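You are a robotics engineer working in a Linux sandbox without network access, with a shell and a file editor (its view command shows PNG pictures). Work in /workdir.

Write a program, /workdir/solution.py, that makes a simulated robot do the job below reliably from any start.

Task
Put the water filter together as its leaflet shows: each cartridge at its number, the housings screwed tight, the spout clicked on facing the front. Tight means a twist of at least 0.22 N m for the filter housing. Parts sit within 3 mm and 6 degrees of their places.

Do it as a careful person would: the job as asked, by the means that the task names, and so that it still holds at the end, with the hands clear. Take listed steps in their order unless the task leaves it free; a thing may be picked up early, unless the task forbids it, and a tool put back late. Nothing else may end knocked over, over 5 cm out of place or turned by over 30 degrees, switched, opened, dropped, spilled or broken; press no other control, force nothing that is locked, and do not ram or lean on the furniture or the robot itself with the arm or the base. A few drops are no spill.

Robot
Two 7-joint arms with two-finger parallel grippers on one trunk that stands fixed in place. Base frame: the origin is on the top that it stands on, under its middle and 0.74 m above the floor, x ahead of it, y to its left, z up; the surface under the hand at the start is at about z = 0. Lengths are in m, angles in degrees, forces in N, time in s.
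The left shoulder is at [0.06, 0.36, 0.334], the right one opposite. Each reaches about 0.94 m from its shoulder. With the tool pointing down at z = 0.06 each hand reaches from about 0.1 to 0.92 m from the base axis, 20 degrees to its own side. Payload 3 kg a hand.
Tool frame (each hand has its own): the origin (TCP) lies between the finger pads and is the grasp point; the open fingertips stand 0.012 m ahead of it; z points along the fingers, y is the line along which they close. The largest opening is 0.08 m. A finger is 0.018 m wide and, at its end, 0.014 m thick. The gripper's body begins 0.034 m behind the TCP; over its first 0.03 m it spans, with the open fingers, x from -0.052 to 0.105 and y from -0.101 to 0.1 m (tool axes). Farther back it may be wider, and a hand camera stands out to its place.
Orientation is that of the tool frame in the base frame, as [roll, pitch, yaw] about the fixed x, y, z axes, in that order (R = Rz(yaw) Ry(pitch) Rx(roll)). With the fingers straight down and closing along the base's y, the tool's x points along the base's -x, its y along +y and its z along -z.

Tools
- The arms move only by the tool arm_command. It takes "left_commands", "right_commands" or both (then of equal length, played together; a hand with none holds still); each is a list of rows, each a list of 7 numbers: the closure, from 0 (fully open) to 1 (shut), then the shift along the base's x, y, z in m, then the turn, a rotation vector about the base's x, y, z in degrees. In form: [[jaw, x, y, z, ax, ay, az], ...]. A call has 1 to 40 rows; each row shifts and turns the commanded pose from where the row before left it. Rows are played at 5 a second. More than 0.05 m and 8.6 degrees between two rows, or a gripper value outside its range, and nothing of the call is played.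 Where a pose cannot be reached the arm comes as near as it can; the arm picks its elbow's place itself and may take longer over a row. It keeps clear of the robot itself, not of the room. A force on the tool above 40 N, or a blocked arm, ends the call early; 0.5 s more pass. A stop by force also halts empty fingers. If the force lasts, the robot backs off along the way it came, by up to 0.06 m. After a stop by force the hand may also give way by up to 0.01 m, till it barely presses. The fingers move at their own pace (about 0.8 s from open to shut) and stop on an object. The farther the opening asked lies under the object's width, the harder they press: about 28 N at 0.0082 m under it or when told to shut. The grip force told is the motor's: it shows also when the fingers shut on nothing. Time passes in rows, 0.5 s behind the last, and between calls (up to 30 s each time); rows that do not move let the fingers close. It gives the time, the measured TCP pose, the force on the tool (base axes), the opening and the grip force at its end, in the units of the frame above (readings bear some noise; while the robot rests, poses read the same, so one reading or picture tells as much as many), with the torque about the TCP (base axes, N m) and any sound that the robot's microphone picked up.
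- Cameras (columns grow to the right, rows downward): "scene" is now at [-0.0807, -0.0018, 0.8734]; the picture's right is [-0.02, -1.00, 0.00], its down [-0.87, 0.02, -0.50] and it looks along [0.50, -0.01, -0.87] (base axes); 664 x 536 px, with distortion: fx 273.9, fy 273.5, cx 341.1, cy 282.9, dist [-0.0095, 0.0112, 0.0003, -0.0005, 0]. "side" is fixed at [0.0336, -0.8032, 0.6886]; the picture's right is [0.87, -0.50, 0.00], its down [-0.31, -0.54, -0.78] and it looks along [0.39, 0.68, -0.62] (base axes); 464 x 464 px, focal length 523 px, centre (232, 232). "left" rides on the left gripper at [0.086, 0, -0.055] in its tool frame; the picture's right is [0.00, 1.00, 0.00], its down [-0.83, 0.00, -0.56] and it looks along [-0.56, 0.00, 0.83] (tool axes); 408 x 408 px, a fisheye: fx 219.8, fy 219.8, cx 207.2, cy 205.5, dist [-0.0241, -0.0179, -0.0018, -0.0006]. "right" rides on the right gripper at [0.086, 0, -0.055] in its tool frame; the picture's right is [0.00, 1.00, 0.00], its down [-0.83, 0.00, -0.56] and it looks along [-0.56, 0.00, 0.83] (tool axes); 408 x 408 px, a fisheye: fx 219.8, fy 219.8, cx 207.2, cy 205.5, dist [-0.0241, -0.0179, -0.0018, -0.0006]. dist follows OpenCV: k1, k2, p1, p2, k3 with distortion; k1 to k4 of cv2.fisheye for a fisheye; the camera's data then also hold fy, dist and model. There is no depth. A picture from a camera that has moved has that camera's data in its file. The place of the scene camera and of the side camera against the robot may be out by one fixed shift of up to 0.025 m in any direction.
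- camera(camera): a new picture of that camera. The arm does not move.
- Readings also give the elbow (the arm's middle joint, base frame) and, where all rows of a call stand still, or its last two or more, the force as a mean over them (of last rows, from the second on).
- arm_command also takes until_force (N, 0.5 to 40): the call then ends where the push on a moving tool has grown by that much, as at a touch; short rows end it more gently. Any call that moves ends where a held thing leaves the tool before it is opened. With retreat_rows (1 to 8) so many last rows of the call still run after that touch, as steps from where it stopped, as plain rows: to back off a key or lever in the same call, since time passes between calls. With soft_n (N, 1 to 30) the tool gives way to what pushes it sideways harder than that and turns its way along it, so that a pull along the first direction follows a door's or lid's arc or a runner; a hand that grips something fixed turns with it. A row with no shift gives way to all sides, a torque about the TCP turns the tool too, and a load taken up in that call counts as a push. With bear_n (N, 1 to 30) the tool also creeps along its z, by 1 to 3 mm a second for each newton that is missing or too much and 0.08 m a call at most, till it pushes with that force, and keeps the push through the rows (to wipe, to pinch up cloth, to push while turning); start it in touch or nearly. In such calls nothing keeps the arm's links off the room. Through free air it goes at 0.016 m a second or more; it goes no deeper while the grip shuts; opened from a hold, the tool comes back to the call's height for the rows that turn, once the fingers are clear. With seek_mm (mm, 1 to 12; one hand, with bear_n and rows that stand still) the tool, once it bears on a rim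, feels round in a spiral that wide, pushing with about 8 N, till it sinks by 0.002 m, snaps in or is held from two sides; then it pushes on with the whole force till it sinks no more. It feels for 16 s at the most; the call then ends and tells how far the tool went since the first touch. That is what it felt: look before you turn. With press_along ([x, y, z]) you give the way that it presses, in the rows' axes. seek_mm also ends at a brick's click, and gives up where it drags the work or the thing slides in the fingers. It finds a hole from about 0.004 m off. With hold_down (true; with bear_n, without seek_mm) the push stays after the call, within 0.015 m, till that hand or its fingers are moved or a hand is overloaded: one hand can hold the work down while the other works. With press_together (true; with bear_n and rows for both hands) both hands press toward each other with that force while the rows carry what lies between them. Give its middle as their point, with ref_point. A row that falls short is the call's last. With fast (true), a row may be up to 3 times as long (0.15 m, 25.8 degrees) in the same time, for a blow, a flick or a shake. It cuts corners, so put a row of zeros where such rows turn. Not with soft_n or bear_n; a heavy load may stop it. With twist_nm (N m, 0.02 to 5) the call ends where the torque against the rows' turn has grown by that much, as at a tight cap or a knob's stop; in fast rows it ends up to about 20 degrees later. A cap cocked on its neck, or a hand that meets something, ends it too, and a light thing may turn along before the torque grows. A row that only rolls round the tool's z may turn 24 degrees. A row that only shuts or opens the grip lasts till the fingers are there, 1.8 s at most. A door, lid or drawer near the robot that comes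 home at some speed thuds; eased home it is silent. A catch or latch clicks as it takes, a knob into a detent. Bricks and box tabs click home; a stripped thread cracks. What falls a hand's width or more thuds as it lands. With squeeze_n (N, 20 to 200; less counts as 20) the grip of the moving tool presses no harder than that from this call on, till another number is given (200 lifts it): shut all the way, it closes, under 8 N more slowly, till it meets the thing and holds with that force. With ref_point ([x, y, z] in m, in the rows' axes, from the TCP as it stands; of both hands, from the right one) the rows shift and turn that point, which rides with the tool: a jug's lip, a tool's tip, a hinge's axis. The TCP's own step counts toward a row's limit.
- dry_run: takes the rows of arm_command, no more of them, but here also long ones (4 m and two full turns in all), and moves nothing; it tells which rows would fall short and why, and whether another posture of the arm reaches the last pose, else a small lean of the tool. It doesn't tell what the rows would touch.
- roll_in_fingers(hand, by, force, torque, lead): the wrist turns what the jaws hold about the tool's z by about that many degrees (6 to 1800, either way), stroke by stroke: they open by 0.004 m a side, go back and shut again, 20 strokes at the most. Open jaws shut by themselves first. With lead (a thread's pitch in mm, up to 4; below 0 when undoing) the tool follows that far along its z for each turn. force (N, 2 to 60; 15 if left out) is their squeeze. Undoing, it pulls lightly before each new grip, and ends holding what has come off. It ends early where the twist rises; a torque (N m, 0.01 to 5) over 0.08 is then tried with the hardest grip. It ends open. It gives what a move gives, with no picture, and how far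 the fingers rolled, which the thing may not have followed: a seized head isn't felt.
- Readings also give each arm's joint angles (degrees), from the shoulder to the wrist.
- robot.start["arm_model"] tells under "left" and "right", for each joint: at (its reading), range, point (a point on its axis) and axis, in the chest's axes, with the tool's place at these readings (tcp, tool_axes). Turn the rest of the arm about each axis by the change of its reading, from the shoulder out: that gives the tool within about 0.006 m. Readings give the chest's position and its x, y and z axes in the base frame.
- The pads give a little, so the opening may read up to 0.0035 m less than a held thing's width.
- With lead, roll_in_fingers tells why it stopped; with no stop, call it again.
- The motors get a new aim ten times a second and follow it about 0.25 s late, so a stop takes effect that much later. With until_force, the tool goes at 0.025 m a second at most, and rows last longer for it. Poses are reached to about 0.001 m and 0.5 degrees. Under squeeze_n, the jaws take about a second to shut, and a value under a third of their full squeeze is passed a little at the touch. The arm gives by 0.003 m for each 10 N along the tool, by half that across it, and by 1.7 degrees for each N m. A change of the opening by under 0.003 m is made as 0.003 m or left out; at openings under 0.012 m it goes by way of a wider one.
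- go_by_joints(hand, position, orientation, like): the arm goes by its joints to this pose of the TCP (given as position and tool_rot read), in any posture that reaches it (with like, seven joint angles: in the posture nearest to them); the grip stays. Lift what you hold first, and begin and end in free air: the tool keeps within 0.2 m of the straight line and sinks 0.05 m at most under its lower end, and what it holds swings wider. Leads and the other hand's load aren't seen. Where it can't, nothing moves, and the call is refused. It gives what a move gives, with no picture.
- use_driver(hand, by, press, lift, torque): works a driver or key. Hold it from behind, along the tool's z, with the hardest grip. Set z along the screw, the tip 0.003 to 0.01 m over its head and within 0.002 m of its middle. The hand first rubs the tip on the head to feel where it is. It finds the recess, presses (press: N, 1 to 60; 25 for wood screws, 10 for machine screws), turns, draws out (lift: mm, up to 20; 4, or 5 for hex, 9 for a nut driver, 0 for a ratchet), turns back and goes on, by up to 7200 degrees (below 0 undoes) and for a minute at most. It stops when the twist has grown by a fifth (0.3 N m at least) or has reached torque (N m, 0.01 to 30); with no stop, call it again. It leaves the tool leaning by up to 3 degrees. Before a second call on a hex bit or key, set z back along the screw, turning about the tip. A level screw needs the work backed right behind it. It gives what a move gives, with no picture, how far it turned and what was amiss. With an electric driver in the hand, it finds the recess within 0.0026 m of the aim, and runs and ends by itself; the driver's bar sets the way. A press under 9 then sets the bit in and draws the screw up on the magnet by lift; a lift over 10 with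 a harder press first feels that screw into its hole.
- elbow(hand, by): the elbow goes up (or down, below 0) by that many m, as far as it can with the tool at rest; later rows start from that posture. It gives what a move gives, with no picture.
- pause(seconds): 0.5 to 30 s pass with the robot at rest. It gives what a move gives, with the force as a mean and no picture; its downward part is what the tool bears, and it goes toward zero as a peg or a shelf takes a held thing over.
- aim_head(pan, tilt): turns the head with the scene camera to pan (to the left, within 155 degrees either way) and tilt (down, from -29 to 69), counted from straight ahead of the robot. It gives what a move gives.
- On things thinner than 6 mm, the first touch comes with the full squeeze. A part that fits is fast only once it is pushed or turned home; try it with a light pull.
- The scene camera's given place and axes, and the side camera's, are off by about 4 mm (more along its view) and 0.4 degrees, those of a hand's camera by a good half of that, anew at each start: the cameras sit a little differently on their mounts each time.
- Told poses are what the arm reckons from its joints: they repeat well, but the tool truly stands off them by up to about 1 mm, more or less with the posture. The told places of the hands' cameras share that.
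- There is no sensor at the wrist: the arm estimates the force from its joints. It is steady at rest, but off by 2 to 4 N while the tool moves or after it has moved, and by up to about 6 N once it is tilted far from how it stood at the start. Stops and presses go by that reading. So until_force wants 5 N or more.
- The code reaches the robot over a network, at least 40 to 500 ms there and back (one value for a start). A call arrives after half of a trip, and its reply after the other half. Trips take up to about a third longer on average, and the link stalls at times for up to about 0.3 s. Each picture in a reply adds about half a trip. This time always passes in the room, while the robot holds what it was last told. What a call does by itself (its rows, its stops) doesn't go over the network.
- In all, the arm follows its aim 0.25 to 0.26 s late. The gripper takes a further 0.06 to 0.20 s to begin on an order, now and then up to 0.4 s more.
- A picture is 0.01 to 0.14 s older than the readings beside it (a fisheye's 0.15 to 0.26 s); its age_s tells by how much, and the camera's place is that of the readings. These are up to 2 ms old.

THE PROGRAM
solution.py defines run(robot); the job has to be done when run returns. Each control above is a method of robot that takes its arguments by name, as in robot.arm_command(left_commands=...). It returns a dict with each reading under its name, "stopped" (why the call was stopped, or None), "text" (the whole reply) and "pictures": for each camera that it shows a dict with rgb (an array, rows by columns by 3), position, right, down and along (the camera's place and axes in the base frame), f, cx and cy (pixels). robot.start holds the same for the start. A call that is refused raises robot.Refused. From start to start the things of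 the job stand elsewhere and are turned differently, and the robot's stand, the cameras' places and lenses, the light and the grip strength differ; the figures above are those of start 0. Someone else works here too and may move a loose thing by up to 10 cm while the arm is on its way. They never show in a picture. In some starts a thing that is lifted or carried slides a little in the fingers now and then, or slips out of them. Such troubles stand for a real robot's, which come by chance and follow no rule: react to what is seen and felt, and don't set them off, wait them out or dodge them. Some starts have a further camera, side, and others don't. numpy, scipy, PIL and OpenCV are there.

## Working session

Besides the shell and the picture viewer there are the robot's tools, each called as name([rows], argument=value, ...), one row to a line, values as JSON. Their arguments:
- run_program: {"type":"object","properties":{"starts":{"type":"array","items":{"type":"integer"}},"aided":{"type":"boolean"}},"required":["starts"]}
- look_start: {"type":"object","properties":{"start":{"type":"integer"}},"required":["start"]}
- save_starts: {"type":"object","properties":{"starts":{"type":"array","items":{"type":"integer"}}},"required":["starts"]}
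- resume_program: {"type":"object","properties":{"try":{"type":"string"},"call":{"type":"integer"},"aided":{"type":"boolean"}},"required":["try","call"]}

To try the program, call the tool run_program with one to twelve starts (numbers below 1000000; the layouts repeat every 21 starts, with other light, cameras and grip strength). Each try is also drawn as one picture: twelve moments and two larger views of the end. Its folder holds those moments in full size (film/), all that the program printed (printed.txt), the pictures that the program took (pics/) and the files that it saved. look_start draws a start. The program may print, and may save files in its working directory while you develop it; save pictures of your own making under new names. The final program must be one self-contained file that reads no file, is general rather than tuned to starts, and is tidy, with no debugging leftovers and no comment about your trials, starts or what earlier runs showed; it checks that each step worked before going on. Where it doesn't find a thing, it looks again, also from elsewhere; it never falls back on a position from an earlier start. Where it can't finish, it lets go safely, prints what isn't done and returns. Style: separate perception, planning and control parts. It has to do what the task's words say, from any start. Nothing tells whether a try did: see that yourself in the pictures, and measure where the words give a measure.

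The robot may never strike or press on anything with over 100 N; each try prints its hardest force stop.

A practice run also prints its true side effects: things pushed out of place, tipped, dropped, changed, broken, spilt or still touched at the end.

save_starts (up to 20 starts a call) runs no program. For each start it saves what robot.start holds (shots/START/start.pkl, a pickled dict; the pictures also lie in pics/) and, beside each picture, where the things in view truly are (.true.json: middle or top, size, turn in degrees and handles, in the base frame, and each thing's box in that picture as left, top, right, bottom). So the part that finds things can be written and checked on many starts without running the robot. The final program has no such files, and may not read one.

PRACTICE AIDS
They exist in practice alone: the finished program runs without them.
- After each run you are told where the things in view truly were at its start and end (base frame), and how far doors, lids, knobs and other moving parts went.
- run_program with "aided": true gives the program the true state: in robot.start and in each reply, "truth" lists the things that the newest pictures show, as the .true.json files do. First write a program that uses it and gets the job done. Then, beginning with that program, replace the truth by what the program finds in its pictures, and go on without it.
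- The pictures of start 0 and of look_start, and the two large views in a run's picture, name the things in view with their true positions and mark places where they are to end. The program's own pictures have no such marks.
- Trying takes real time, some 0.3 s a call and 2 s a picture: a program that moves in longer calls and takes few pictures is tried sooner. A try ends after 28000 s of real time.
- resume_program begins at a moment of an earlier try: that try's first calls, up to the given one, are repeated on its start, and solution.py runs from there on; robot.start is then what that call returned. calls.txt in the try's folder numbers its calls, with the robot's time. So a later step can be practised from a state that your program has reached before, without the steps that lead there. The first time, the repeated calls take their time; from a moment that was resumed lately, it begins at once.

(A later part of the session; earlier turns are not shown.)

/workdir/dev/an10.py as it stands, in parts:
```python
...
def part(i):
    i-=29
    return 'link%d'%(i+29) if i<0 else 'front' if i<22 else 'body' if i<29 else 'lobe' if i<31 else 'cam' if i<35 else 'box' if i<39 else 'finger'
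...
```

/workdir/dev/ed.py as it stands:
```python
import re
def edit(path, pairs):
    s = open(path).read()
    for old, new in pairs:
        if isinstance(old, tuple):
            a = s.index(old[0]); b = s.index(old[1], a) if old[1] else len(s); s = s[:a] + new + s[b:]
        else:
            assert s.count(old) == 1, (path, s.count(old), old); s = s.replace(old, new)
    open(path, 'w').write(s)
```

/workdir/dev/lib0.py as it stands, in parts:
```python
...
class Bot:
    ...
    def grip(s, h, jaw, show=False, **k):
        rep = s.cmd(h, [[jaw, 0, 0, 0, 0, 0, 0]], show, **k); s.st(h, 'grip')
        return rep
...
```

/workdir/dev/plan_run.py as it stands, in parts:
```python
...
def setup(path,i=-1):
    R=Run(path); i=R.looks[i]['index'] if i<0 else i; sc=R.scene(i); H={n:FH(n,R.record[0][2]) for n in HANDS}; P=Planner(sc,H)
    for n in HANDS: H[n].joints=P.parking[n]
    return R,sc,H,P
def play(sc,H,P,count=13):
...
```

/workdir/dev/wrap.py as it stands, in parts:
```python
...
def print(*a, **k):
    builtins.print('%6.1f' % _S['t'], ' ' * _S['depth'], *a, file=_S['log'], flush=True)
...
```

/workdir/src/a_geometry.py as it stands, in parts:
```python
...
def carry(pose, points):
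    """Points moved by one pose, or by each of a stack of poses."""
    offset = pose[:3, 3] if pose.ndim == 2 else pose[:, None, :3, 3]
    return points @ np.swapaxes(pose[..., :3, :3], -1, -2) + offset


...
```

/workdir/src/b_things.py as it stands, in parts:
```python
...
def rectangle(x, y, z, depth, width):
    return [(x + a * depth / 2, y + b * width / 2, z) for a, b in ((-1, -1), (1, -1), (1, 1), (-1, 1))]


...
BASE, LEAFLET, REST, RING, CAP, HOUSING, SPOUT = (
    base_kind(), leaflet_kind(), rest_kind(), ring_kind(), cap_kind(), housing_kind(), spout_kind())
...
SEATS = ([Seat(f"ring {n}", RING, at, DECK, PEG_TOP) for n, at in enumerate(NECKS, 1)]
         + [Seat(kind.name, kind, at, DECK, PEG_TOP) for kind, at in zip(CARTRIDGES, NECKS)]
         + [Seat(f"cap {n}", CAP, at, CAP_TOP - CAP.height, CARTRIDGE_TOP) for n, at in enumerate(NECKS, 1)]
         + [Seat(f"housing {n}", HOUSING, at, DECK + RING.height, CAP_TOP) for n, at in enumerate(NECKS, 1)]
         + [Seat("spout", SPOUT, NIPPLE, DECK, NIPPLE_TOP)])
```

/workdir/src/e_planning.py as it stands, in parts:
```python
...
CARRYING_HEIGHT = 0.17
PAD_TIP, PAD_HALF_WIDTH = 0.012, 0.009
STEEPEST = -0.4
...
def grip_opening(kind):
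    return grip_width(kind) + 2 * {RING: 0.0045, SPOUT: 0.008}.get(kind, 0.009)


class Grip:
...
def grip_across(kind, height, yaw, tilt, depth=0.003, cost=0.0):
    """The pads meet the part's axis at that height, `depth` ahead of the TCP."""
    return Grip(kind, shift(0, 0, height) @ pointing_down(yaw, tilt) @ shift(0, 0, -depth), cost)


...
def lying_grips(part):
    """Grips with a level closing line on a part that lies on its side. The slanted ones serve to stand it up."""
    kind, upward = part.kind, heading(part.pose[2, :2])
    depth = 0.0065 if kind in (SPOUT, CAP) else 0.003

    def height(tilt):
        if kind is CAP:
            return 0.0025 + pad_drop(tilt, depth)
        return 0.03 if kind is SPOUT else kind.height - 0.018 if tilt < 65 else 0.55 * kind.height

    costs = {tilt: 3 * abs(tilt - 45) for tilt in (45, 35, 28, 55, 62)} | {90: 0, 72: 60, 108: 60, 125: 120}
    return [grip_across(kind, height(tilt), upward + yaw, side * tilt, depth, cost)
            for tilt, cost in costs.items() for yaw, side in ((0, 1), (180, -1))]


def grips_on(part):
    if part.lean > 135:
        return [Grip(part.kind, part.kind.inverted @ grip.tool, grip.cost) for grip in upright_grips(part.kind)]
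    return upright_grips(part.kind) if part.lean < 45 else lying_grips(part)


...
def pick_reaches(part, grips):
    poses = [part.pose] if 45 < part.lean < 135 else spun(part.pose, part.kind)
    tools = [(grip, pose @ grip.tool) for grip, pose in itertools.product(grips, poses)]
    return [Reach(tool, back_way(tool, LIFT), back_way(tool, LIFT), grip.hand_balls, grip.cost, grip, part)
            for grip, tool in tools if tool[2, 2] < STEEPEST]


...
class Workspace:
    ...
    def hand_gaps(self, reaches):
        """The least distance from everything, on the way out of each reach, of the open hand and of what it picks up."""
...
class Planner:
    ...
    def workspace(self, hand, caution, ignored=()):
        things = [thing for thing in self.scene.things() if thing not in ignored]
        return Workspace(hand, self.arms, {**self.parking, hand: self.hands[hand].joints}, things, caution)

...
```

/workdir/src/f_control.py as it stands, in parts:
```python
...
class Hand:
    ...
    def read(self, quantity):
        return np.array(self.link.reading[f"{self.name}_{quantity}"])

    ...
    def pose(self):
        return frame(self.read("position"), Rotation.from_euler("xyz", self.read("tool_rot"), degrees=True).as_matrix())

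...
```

```bash
cd /workdir && cat > /tmp/e.py <<'E'
exec(open('/workdir/dev/ed.py').read())
edit('src/e_planning.py', [
('''"""Grips with a level closing line on a part that lies on its side. The slanted ones serve to stand it up."""''',
 '''"""Grips across a part that lies on its side, clear of what it lies on. The slanted ones serve to stand it up."""'''),
('''    return [grip_across(kind, height(tilt), upward + yaw, side * tilt, depth, cost)
            for tilt, cost in costs.items() for yaw, side in ((0, 1), (180, -1))]
''', '''    grips = [grip_across(kind, height(tilt), upward + yaw + roll, side * tilt, depth, cost + 8 * abs(roll))
             for tilt, cost in costs.items() for yaw, side in ((0, 1), (180, -1)) for roll in (0, 9, -9, 18, -18)]
    tips = np.array(rectangle(0, 0, PAD_TIP, 2 * PAD_HALF_WIDTH, grip_opening(kind) + 2 * FINGER_THICKNESS))
    return [grip for grip in grips if carry(part.pose @ grip.tool, tips)[:, 2].min() > part.floor + 0.0005]
'''),
('PAD_TIP, PAD_HALF_WIDTH = 0.012, 0.009', 'PAD_TIP, PAD_HALF_WIDTH, FINGER_THICKNESS = 0.012, 0.009, 0.014'),
])
E
python /tmp/e.py; cat > dev/q6.py <<'E'
import sys; a=sys.argv[1:]; sys.argv=sys.argv[:1]
exec(open('/workdir/dev/plan_run.py').read())
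for run in a:
    R,sc,H,P=setup('runs/'+run); sc.filled=SEATS[:-1]; sc.loose=[t for t in sc.loose if t.kind is SPOUT]
    s=sc.loose[0]; print(run,s.pose[:3,3],s.floor,len(grips_on(s)))
    reaches=pick_reaches(s,grips_on(s)); g=P.workspace('right',1.0,[s]).hand_gaps(reaches); print(np.sort(g)[::-1][:8])
    play(sc,H,P)
E
export OPENBLAS_NUM_THREADS=1; timeout 500 python dev/q6.py 026_start2 > /tmp/a.txt 2>&1 & timeout 500 python dev/q6.py 026_start6 026_start1 > /tmp/b.txt 2>&1; wait; cat /tmp/a.txt /tmp/b.txt | cut -c1-200
```

```text
026_start2 [ 0.437 -0.069  0.015] -0.0007133151102729478 26
[ 0.008  0.008  0.006  0.006 -0.005 -0.005 -0.005 -0.005]
   spout 12.5s spout LYING <r [437. -39.  19.] tilt 10 yaw 88 c274>1 -> <r [ 320. -279.   19.] tilt 10 yaw -60 c228>1 RELAID
        spout LYING <r [ 321. -282.   18.] tilt 32 yaw -60 c148>1 -> <r [ 322. -281.   18.] tilt 32 yaw -30 c68>1 RELAID
        spout LYING <r [ 322. -281.   18.] tilt 39 yaw -30 c94>1 -> <r [ 323. -281.   18.] tilt 39 yaw -15 c59>1 RELAID
        spout LYING <r [ 323. -281.   18.] tilt 39 yaw -15 c88>1 -> <r [ 323. -281.   18.] tilt 39 yaw -15 c61>1 RELAID
        spout LYING <r [ 323. -281.   18.] tilt 39 yaw -15 c88>1 -> <r [ 323. -281.   18.] tilt 39 yaw -15 c61>1 RELAID
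026_start6 [ 0.494 -0.07   0.015] -0.0007135254157522933 26
[ 0.003  0.003 -0.003 -0.003 -0.009 -0.009 -0.01  -0.01 ]
   spout 18.3s spout LYING <l [488. -40.  19.] tilt -10 yaw -81 c327>1 -> <l [ 319. -280.   19.] tilt -10 yaw -135 c107>1 RELAID
        spout LYING <r [ 321. -279.   18.] tilt 32 yaw 45 c118>1 -> <r [161.  79.  18.] tilt 32 yaw -45 c245>2 RELAID
        spout LYING <l [161.  79.  19.] tilt 22 yaw -45 c202>1 -> <l [ 480. -219.   19.] tilt 22 yaw 60 c198>2 RELAID
        spout LYING <r [ 479. -221.   19.] tilt 4 yaw 60 c76>1 -> <r [ 479. -221.   19.] tilt 4 yaw 60 c56>1 RELAID
        spout LYING <r [ 479. -221.   19.] tilt 4 yaw 60 c59>1 -> <r [ 479. -221.   19.] tilt 4 yaw 45 c58>1 RELAID
026_start1 [0.459 0.076 0.015] -0.000713499213114201 26
[0.03  0.026 0.02  0.019 0.016 0.016 0.015 0.009]
   spout 3.7s spout LYING <l [435.  57.  19.] tilt 4 yaw -142 c157>1 -> <l [501. -99.  19.] tilt 4 yaw -135 c108>1 RELAID
        spout LYING <r [ 498. -102.   17.] tilt 49 yaw -135 c629>1 -> <r [319. -37.  73.] tilt -45 yaw 90 c236>2
```

```bash
cd /workdir && ls && wc -l src/* && cat build.sh && cat src/a_geometry.py src/b_things.py
```

```text
__pycache__
build.sh
dev
last.sh
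pics
runs
shots
solution.py
src
start0
truth_all.txt
util_truth.py
v
   166 src/a_geometry.py
   220 src/b_things.py
   125 src/c_robot.py
   461 src/d_perception.py
   485 src/e_planning.py
   339 src/f_control.py
   250 src/g_job.py
  2046 total
#!/bin/bash
cd /workdir; cat src/[a-z]_*.py "$@" > solution.py; python -m py_compile solution.py && wc -l solution.py
"""Assembles the water filter: rings, cartridges, caps, housings, spout.

The file has five parts: geometry, the models of things and robot, perception, planning and control,
followed by the job itself. Lengths are in metres, angles in degrees, poses are 4 x 4 matrices.
"""
import contextlib
import copy
import functools
import itertools

import cv2
import numpy as np
from scipy.spatial import ConvexHull
from scipy.spatial.transform import Rotation

HANDS = ("left", "right")
X, Y, Z = np.eye(3)


class Setback(Exception):
    """A step did not work out; it may be tried again."""


class Lost(Setback):
    """Something is not where it was believed to be, so the table has to be looked over again."""


class Barred(Setback):
    """An arm cannot get where it was meant to go."""


# ======================================================================================
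# Geometry
# ======================================================================================

def shift(*offset):
    pose = np.eye(4)
    pose[:3, 3] = np.ravel(offset)
    return pose


def turn(axis, degrees=1.0):
    pose = np.eye(4)
    pose[:3, :3] = Rotation.from_rotvec(np.multiply(axis, degrees), degrees=True).as_matrix()
    return pose


def frame(position, axes):
    pose = shift(position)
    pose[:3, :3] = axes
    return pose


def inverse(pose):
    return frame(-pose[:3, 3] @ pose[:3, :3], pose[:3, :3].T)


def carry(pose, points):
    """Points moved by one pose, or by each of a stack of poses."""
    offset = pose[:3, 3] if pose.ndim == 2 else pose[:, None, :3, 3]
    return points @ np.swapaxes(pose[..., :3, :3], -1, -2) + offset


def length(vectors):
    return np.sqrt(np.einsum("...i,...i", vectors, vectors))


def unit(vectors):
    return vectors / (length(vectors)[..., None] + 1e-12)


def angle_between(a, b):
    return np.degrees(np.arccos(np.clip(unit(a) @ unit(b), -1, 1)))


def heading(vector):
    return np.degrees(np.arctan2(vector[1], vector[0]))


def rotation_vectors(rotations):
    """Axis times angle, in radians, for a stack of rotation matrices."""
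    sines = (rotations[:, (2, 0, 1), (1, 2, 0)] - rotations[:, (1, 2, 0), (2, 0, 1)]) / 2
    return unit(sines) * np.arctan2(length(sines), (np.trace(rotations, axis1=1, axis2=2) - 1) / 2)[:, None]


def step_between(start, goal):
    """Shift and rotation vector, in the base's axes, that lead from one pose to another."""
    rotation = Rotation.from_matrix(goal[:3, :3] @ start[:3, :3].T)
    return np.r_[goal[:3, 3] - start[:3, 3], rotation.as_rotvec(degrees=True)]


def stepped(pose, step):
    return frame(pose[:3, 3] + step[:3], turn(step[3:])[:3, :3] @ pose[:3, :3])


def pointing_down(yaw, tilt=0.0):
    """Tool orientation: fingers down, then tilted about their closing line, then turned about z."""
    return turn(Z, yaw) @ turn(Y, 180 + tilt)


def ramp(values, start, end):
    """0 at start, 1 at end, level beyond."""
    return np.clip((values - start) / (end - start), 0, 1)


def ring_of(count):
    angles = np.arange(count) * 2 * np.pi / count
    return np.c_[np.cos(angles), np.sin(angles), np.zeros(count)]


class Block:
    def __init__(self, low, high, axes=np.eye(3)):
        self.middle, self.half, self.axes = np.add(low, high) / 2, np.abs(np.subtract(high, low)) / 2, axes

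    def distance(self, points):
        excess = np.abs(points @ self.axes - self.middle) - self.half
        deepest = np.maximum(np.maximum(excess[..., 0], excess[..., 1]), excess[..., 2])
        return length(np.maximum(excess, 0)) + np.minimum(deepest, 0)

    def skin(self):
        lattice = np.array(list(itertools.product(np.linspace(-1, 1, 9), repeat=3)))
        return (self.middle + self.half * lattice[(np.abs(lattice) == 1).sum(1) >= 2]) @ self.axes.T


class Drum:
    """An upright cylinder, or a tube where a bore is given."""

    def __init__(self, radius, bottom, top, at=(0.0, 0.0), bore=None):
        self.radius, self.bottom, self.top, self.at, self.bore = radius, bottom, top, at, bore

    def distance(self, points):
        reach = np.hypot(points[..., 0] - self.at[0], points[..., 1] - self.at[1])
        side = reach - self.radius if self.bore is None else np.maximum(reach - self.radius, self.bore - reach)
        end = np.maximum(self.bottom - points[..., 2], points[..., 2] - self.top)
        return np.hypot(np.maximum(side, 0), np.maximum(end, 0)) + np.minimum(np.maximum(side, end), 0)

    def skin(self):
        return np.vstack([ring_of(16) * self.radius + (*self.at, z) for z in (self.bottom, self.top)])


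class Rod:
    def __init__(self, start, end, radius):
        self.start, self.span, self.radius = np.array(start), np.subtract(end, start), radius

    def distance(self, points):
        offset = points - self.start
        share = np.clip(offset @ self.span / (self.span @ self.span), 0, 1)
        return length(offset - share[..., None] * self.span) - self.radius

    def skin(self):
        star = np.vstack([np.eye(3), -np.eye(3)]) * self.radius
        return np.vstack([self.start + star, self.start + self.span + star])


class Hull:
    def __init__(self, corners):
        self.planes = np.unique(ConvexHull(corners).equations.round(6), axis=0)

    def distance(self, points):
        return (points @ self.planes[:, :3].T + self.planes[:, 3]).max(-1)


def nearest_surface(solids, points):
    return np.min([solid.distance(points) for solid in solids], axis=0)


# ======================================================================================
# Models of the things
# ======================================================================================

# Weights of red, green and blue under which a surface is brighter than what lies around it.
TONES = {"red": (1, -1, 0), "orange": (1, 0, -1), "wood": (1, 0, -1), "green": (-0.5, 1, -0.5), "blue": (-1, 0, 1),
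         "white": (0.33, 0.33, 0.33), "black": (-0.33, -0.33, -0.33), "steel": (0, 0, 0)}
OUTLINE = np.dtype([("point", float, 3), ("tangent", float, 3), ("radius", float), ("side", float),
                    ("tone", float, 3), ("silhouette", bool)])


def outline(points, tangents, colour, radius=0.0, sides=(1, -1), silhouette=True):
    """Samples of a curve, thickened by a radius, whose borders show as edges in a picture."""
    samples = np.zeros((len(sides), len(points)), OUTLINE)
    samples["point"], samples["tangent"], samples["radius"] = points, unit(np.asarray(tangents, float)), radius
    samples["side"], samples["tone"], samples["silhouette"] = np.array(sides)[:, None], TONES[colour], silhouette
    return samples.ravel()


def rim(radius, z, colour, rounding=0.0, at=(0.0, 0.0), count=32, **options):
    spokes = ring_of(count)
    return outline(spokes * (radius - rounding) + (*at, z), np.cross(Z, spokes), colour, rounding, **options)


def flanks(radius, bottom, top, colour, at=(0.0, 0.0)):
    count = max(2, round((top - bottom) / 0.005))
    return outline(np.linspace((*at, bottom), (*at, top), count), Z, colour, radius)


def border(corners, colour, spacing=0.005, closed=True, inset=0.003):
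    """The straight edges of a flat patch whose corners run anticlockwise as seen by the camera."""
    corners, edges = np.array(corners, float), []
    for start, end in zip(corners, np.roll(corners, -1, 0) if closed else corners[1:]):
        along, count = unit(end - start), max(2, round(np.linalg.norm(end - start) / spacing))
        points = np.linspace(start + inset * along, end - inset * along, count)
        edges.append(outline(points, along, colour, sides=(1,), silhouette=False))
    return np.concatenate(edges)


def rectangle(x, y, z, depth, width):
    return [(x + a * depth / 2, y + b * width / 2, z) for a, b in ((-1, -1), (1, -1), (1, 1), (-1, 1))]


def filling(radius, bottom, top, levels, at=(0.0, 0.0)):
    """Points inside an upright cylinder."""
    spokes = np.vstack([ring_of(6), np.zeros(3)]) * radius
    return np.vstack([spokes + (*at, z) for z in np.linspace(bottom, top, levels)])


def grid(xs, ys, z):
    return np.array([(x, y, z) for x in xs for y in ys])


class Kind:
    """What things of one sort have in common. The frame's origin is the middle of the foot, z points up."""

    def __init__(self, name, radius, height, solids, edges, colours, bounds=None, symmetric=True):
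        self.name, self.radius, self.height, self.symmetric = name, radius, height, symmetric
        self.solids, self.edges, self.colours = solids, np.concatenate(edges), colours
        self.bounds = Block(*(bounds or ((-radius, -radius, 0), (radius, radius, height))))
        self.middle = np.array([0, 0, height / 2])
        self.weight = sum(max(weight, 0) for _, _, weight in colours)
        self.skin = np.vstack([solid.skin() for solid in solids])
        self.lying = shift(0, 0, radius) @ turn(Y, 90) @ shift(-self.middle)
        self.inverted = shift(0, 0, height) @ turn(X, 180)


class Thing:
    def __init__(self, kind, pose):
        self.kind, self.pose = kind, pose

    @property
    def middle(self):
        return carry(self.pose, self.kind.middle)

    @property
    def lean(self):
        return angle_between(self.pose[:3, 2], Z)

    @property
    def floor(self):
        return carry(self.pose, self.kind.skin)[:, 2].min()

    def distance(self, points):
        local = carry(inverse(self.pose), points)
        distance = self.kind.bounds.distance(local)
        near = distance < 0.06
        if near.any():
            distance[near] = nearest_surface(self.kind.solids, local[near])
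        return distance

    def rests_on(self, other):
        return other.distance(self.middle[None] * (1, 1, 0) + self.floor * Z)[0] < 0.008 < self.floor


DECK = 0.038
NECK_RADIUS, NECK_TOP, PEG_TOP = 0.0203, 0.054, 0.060
NECKS = [(0.0, 0.09), (0.0, 0.0), (0.0, -0.09)]
NIPPLE, NIPPLE_TOP = (0.0, -0.155), 0.052
BODY_MIDDLE = -0.022
LABEL_X = -0.0408
RING_RADIUS, RING_WALL = 0.0235, 0.0025
REST_TOP = 0.018
LEAFLET_AXES = turn(Y, 27)[:3, :3]
SPOUT_TUBE = np.array([(-0.011, 0, 0.051), (-0.03, 0, 0.055), (-0.043, 0, 0.058), (-0.054, 0, 0.055),
                       (-0.058, 0, 0.049), (-0.06, 0, 0.04)])


def base_kind():
    """Its origin lies under the middle neck; the labels face -x."""
    raised = [Drum(NECK_RADIUS, DECK, NECK_TOP, at, bore=0.0175) for at in NECKS]
    raised += [Drum(0.005, DECK, PEG_TOP, at) for at in NECKS] + [Drum(0.005, DECK, NIPPLE_TOP, NIPPLE)]
    low, high = (-0.055, BODY_MIDDLE - 0.16, 0), (0.055, BODY_MIDDLE + 0.16, DECK)
    inlet = Block((-0.008, high[1], 0.01), (0.008, high[1] + 0.014, 0.028))
    edges = [border(rectangle(0, BODY_MIDDLE, DECK - 0.003, 0.1096, 0.3196), "white", 0.012, inset=0.01),
             border(rectangle(LABEL_X, NECKS[1][1], DECK, 0.0162, 0.0366), "green", 0.003),
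             border(rectangle(LABEL_X, NECKS[2][1], DECK, 0.0162, 0.0366), "black", 0.003)]
    edges += [rim(0.0175, NECK_TOP, "black", at=at, sides=(1,), silhouette=False) for at in NECKS]
    colours = [("white", grid((0.045,), np.linspace(-0.17, 0.13, 11), DECK), 1),
               ("white", grid((-0.04, 0), (-0.172, -0.13, -0.045, 0.045, 0.128), DECK), 1),
               ("green", grid((LABEL_X,), NECKS[1][1] + np.array([-0.012, 0.012]), DECK), 0.5),
               ("white", grid((LABEL_X,), NECKS[2][1] + np.array([-0.013, 0.013]), DECK), -0.5),
               ("white", grid((-0.085, 0.085), np.linspace(-0.17, 0.13, 7), 0.02), -0.5)]
    return Kind("base", 0.19, PEG_TOP, [Block(low, high), inlet] + raised, edges, colours,
                bounds=(low, (0.055, high[1] + 0.014, PEG_TOP)), symmetric=False)


def leaflet_kind():
    """Its origin is the middle of its lower edge; the printed face looks along -x."""
    def on_face(across, up):
        return grid((0,), across, 0) + up * LEAFLET_AXES[:, 2]

    solids = [Block((0, -0.21, 0), (0.012, 0.21, 0.297), LEAFLET_AXES), Block((0.12, -0.21, 0), (0.195, 0.21, 0.25))]
    corners = np.vstack([on_face((0.21,), 0.12), on_face((0.21, -0.21), 0), on_face((-0.21,), 0.12)])
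    across = np.linspace(-0.195, 0.195, 9)
    colours = [("white", np.vstack([on_face(across, up) for up in (0.01, 0.04, 0.08)]), 1),
               ("white", grid((-0.02,), across, 0), -0.6), ("white", grid((0.0, 0.02), (-0.235, 0.235), 0), -0.4)]
    return Kind("leaflet", 0.22, 0.265, solids, [border(corners, "white", 0.015, closed=False, inset=0.01)], colours,
                bounds=((0, -0.21, 0), (0.195, 0.21, 0.265)), symmetric=False)


def rest_kind():
    solids = [Block((-0.105, -0.011, 0), (0.105, 0.011, REST_TOP))]
    solids += [Block((x - 0.008, -0.035, 0), (x + 0.008, 0.035, 0.008)) for x in (-0.095, 0.095)]
    colours = [("wood", grid(np.linspace(-0.1, 0.1, 17), (-0.005, 0.005), REST_TOP), 1),
               ("wood", grid((-0.095, 0.095), (-0.028, 0.028), 0.006), 0.3)]
    return Kind("rest", 0.11, REST_TOP, solids, [border(rectangle(0, 0, REST_TOP, 0.21, 0.022), "wood", 0.01)], colours,
                bounds=((-0.105, -0.035, 0), (0.105, 0.035, REST_TOP)), symmetric=False)


def ring_kind():
    outer = RING_RADIUS + RING_WALL
    return Kind("ring", outer, 2 * RING_WALL, [Drum(outer, 0, 2 * RING_WALL, bore=RING_RADIUS - RING_WALL)],
                [rim(outer, RING_WALL, "red", RING_WALL, silhouette=False)],
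                [("red", ring_of(24) * RING_RADIUS + RING_WALL * Z, 1)])


def cartridge_kind(number, colour):
    radius, height = 0.0168, 0.095
    side = "steel" if colour == "white" else colour
    edges = [flanks(radius, 0.004, height - 0.004, side), rim(radius, 0, side), rim(radius, height, colour),
             rim(0.0065, height, "black", count=14, sides=(1,), silhouette=False)]
    around = np.vstack([ring_of(8) * 0.036 + z * Z for z in (0.01, height - 0.01)])
    colours = [(colour, filling(0.012, 0.006, height - 0.006, 6), 1), (colour, around, -0.8)]
    if colour == "white":
        colours.append((colour, ring_of(8) * 0.012 + height * Z, 1))
    return Kind(f"cartridge {number}", radius, height, [Drum(radius, 0, height)], edges, colours)


def cap_kind():
    radius, height = 0.0197, 0.014
    edges = [flanks(radius, 0.003, height - 0.003, "orange"), rim(radius, 0, "orange"), rim(radius, height, "orange")]
    return Kind("cap", radius, height, [Drum(radius, 0, height)], edges, [("orange", filling(0.016, 0.003, 0.011, 2), 1)])


def housing_kind():
    radius, band, height = 0.026, 0.025, 0.104
    solids = [Drum(radius, 0, 0.012), Drum(0.0235, 0, height), Drum(band, 0.076, 0.1)]
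    edges = [rim(radius, 0, "blue"), flanks(radius, 0.002, 0.01, "blue"), flanks(band, 0.079, 0.097, "blue"),
             rim(band, 0.076, "blue", sides=(1,), silhouette=False), rim(band, 0.1, "blue"), rim(0.022, height, "blue")]
    colours = [("blue", filling(0.02, 0.08, 0.098, 3), 1), ("blue", ring_of(10) * 0.0235 + 0.006 * Z, 0.5),
               ("glass", filling(0.016, 0.025, 0.06, 3), 0.5)]
    return Kind("housing", radius, height, solids, edges, colours)


def spout_kind():
    """Its tube points along -x."""
    solids = [Drum(0.0147, 0, 0.015), Drum(0.0108, 0, 0.063)]
    solids += [Rod(start, end, 0.00375) for start, end in zip(SPOUT_TUBE, SPOUT_TUBE[1:])]
    tube = np.vstack([np.linspace(start, end, 3, endpoint=False) for start, end in zip(SPOUT_TUBE, SPOUT_TUBE[1:])])
    edges = [rim(0.0147, 0, "steel", count=14), flanks(0.0147, 0.002, 0.012, "steel"), flanks(0.0108, 0.03, 0.058, "steel"),
             outline(tube, np.gradient(tube, axis=0), "steel", 0.00375)]
    edges += [rim(radius, z, "steel", count=18, sides=(1,), silhouette=False) for radius, z in ((0.0145, 0.0147), (0.0082, 0.0628))]
    colours = [("steel", np.vstack([filling(0.011, 0.004, 0.012, 2), filling(0.007, 0.025, 0.058, 3)]), 1),
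               ("steel", tube[2:], 1), ("steel", grid((0.035, -0.085), (-0.02, 0.02), 0.01), -0.5)]
    return Kind("spout", 0.015, 0.063, solids, edges, colours,
                bounds=((-0.064, -0.015, 0), (0.015, 0.015, 0.063)), symmetric=False)


BASE, LEAFLET, REST, RING, CAP, HOUSING, SPOUT = (
    base_kind(), leaflet_kind(), rest_kind(), ring_kind(), cap_kind(), housing_kind(), spout_kind())
LYING_SPOUTS = [shift(0, 0, 0.0128) @ turn(X, side * 94) @ shift(-SPOUT.middle) for side in (1, -1)]
CARTRIDGES = [cartridge_kind(number + 1, colour) for number, colour in enumerate(("white", "green", "black"))]


class Seat:
    """Where a part belongs, in the base's frame, and from how far above it the part begins to engage."""

    def __init__(self, name, kind, at, floor, entry):
        self.name, self.kind, self.pose, self.entry = name, kind, shift(*at, floor), entry - floor


CARTRIDGE_TOP, CAP_TOP, THREAD_LENGTH, THREAD_PITCH = 0.133, 0.139, 0.009, 0.003
SEATS = ([Seat(f"ring {n}", RING, at, DECK, PEG_TOP) for n, at in enumerate(NECKS, 1)]
         + [Seat(kind.name, kind, at, DECK, PEG_TOP) for kind, at in zip(CARTRIDGES, NECKS)]
         + [Seat(f"cap {n}", CAP, at, CAP_TOP - CAP.height, CARTRIDGE_TOP) for n, at in enumerate(NECKS, 1)]
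         + [Seat(f"housing {n}", HOUSING, at, DECK + RING.height, CAP_TOP) for n, at in enumerate(NECKS, 1)]
         + [Seat("spout", SPOUT, NIPPLE, DECK, NIPPLE_TOP)])
```

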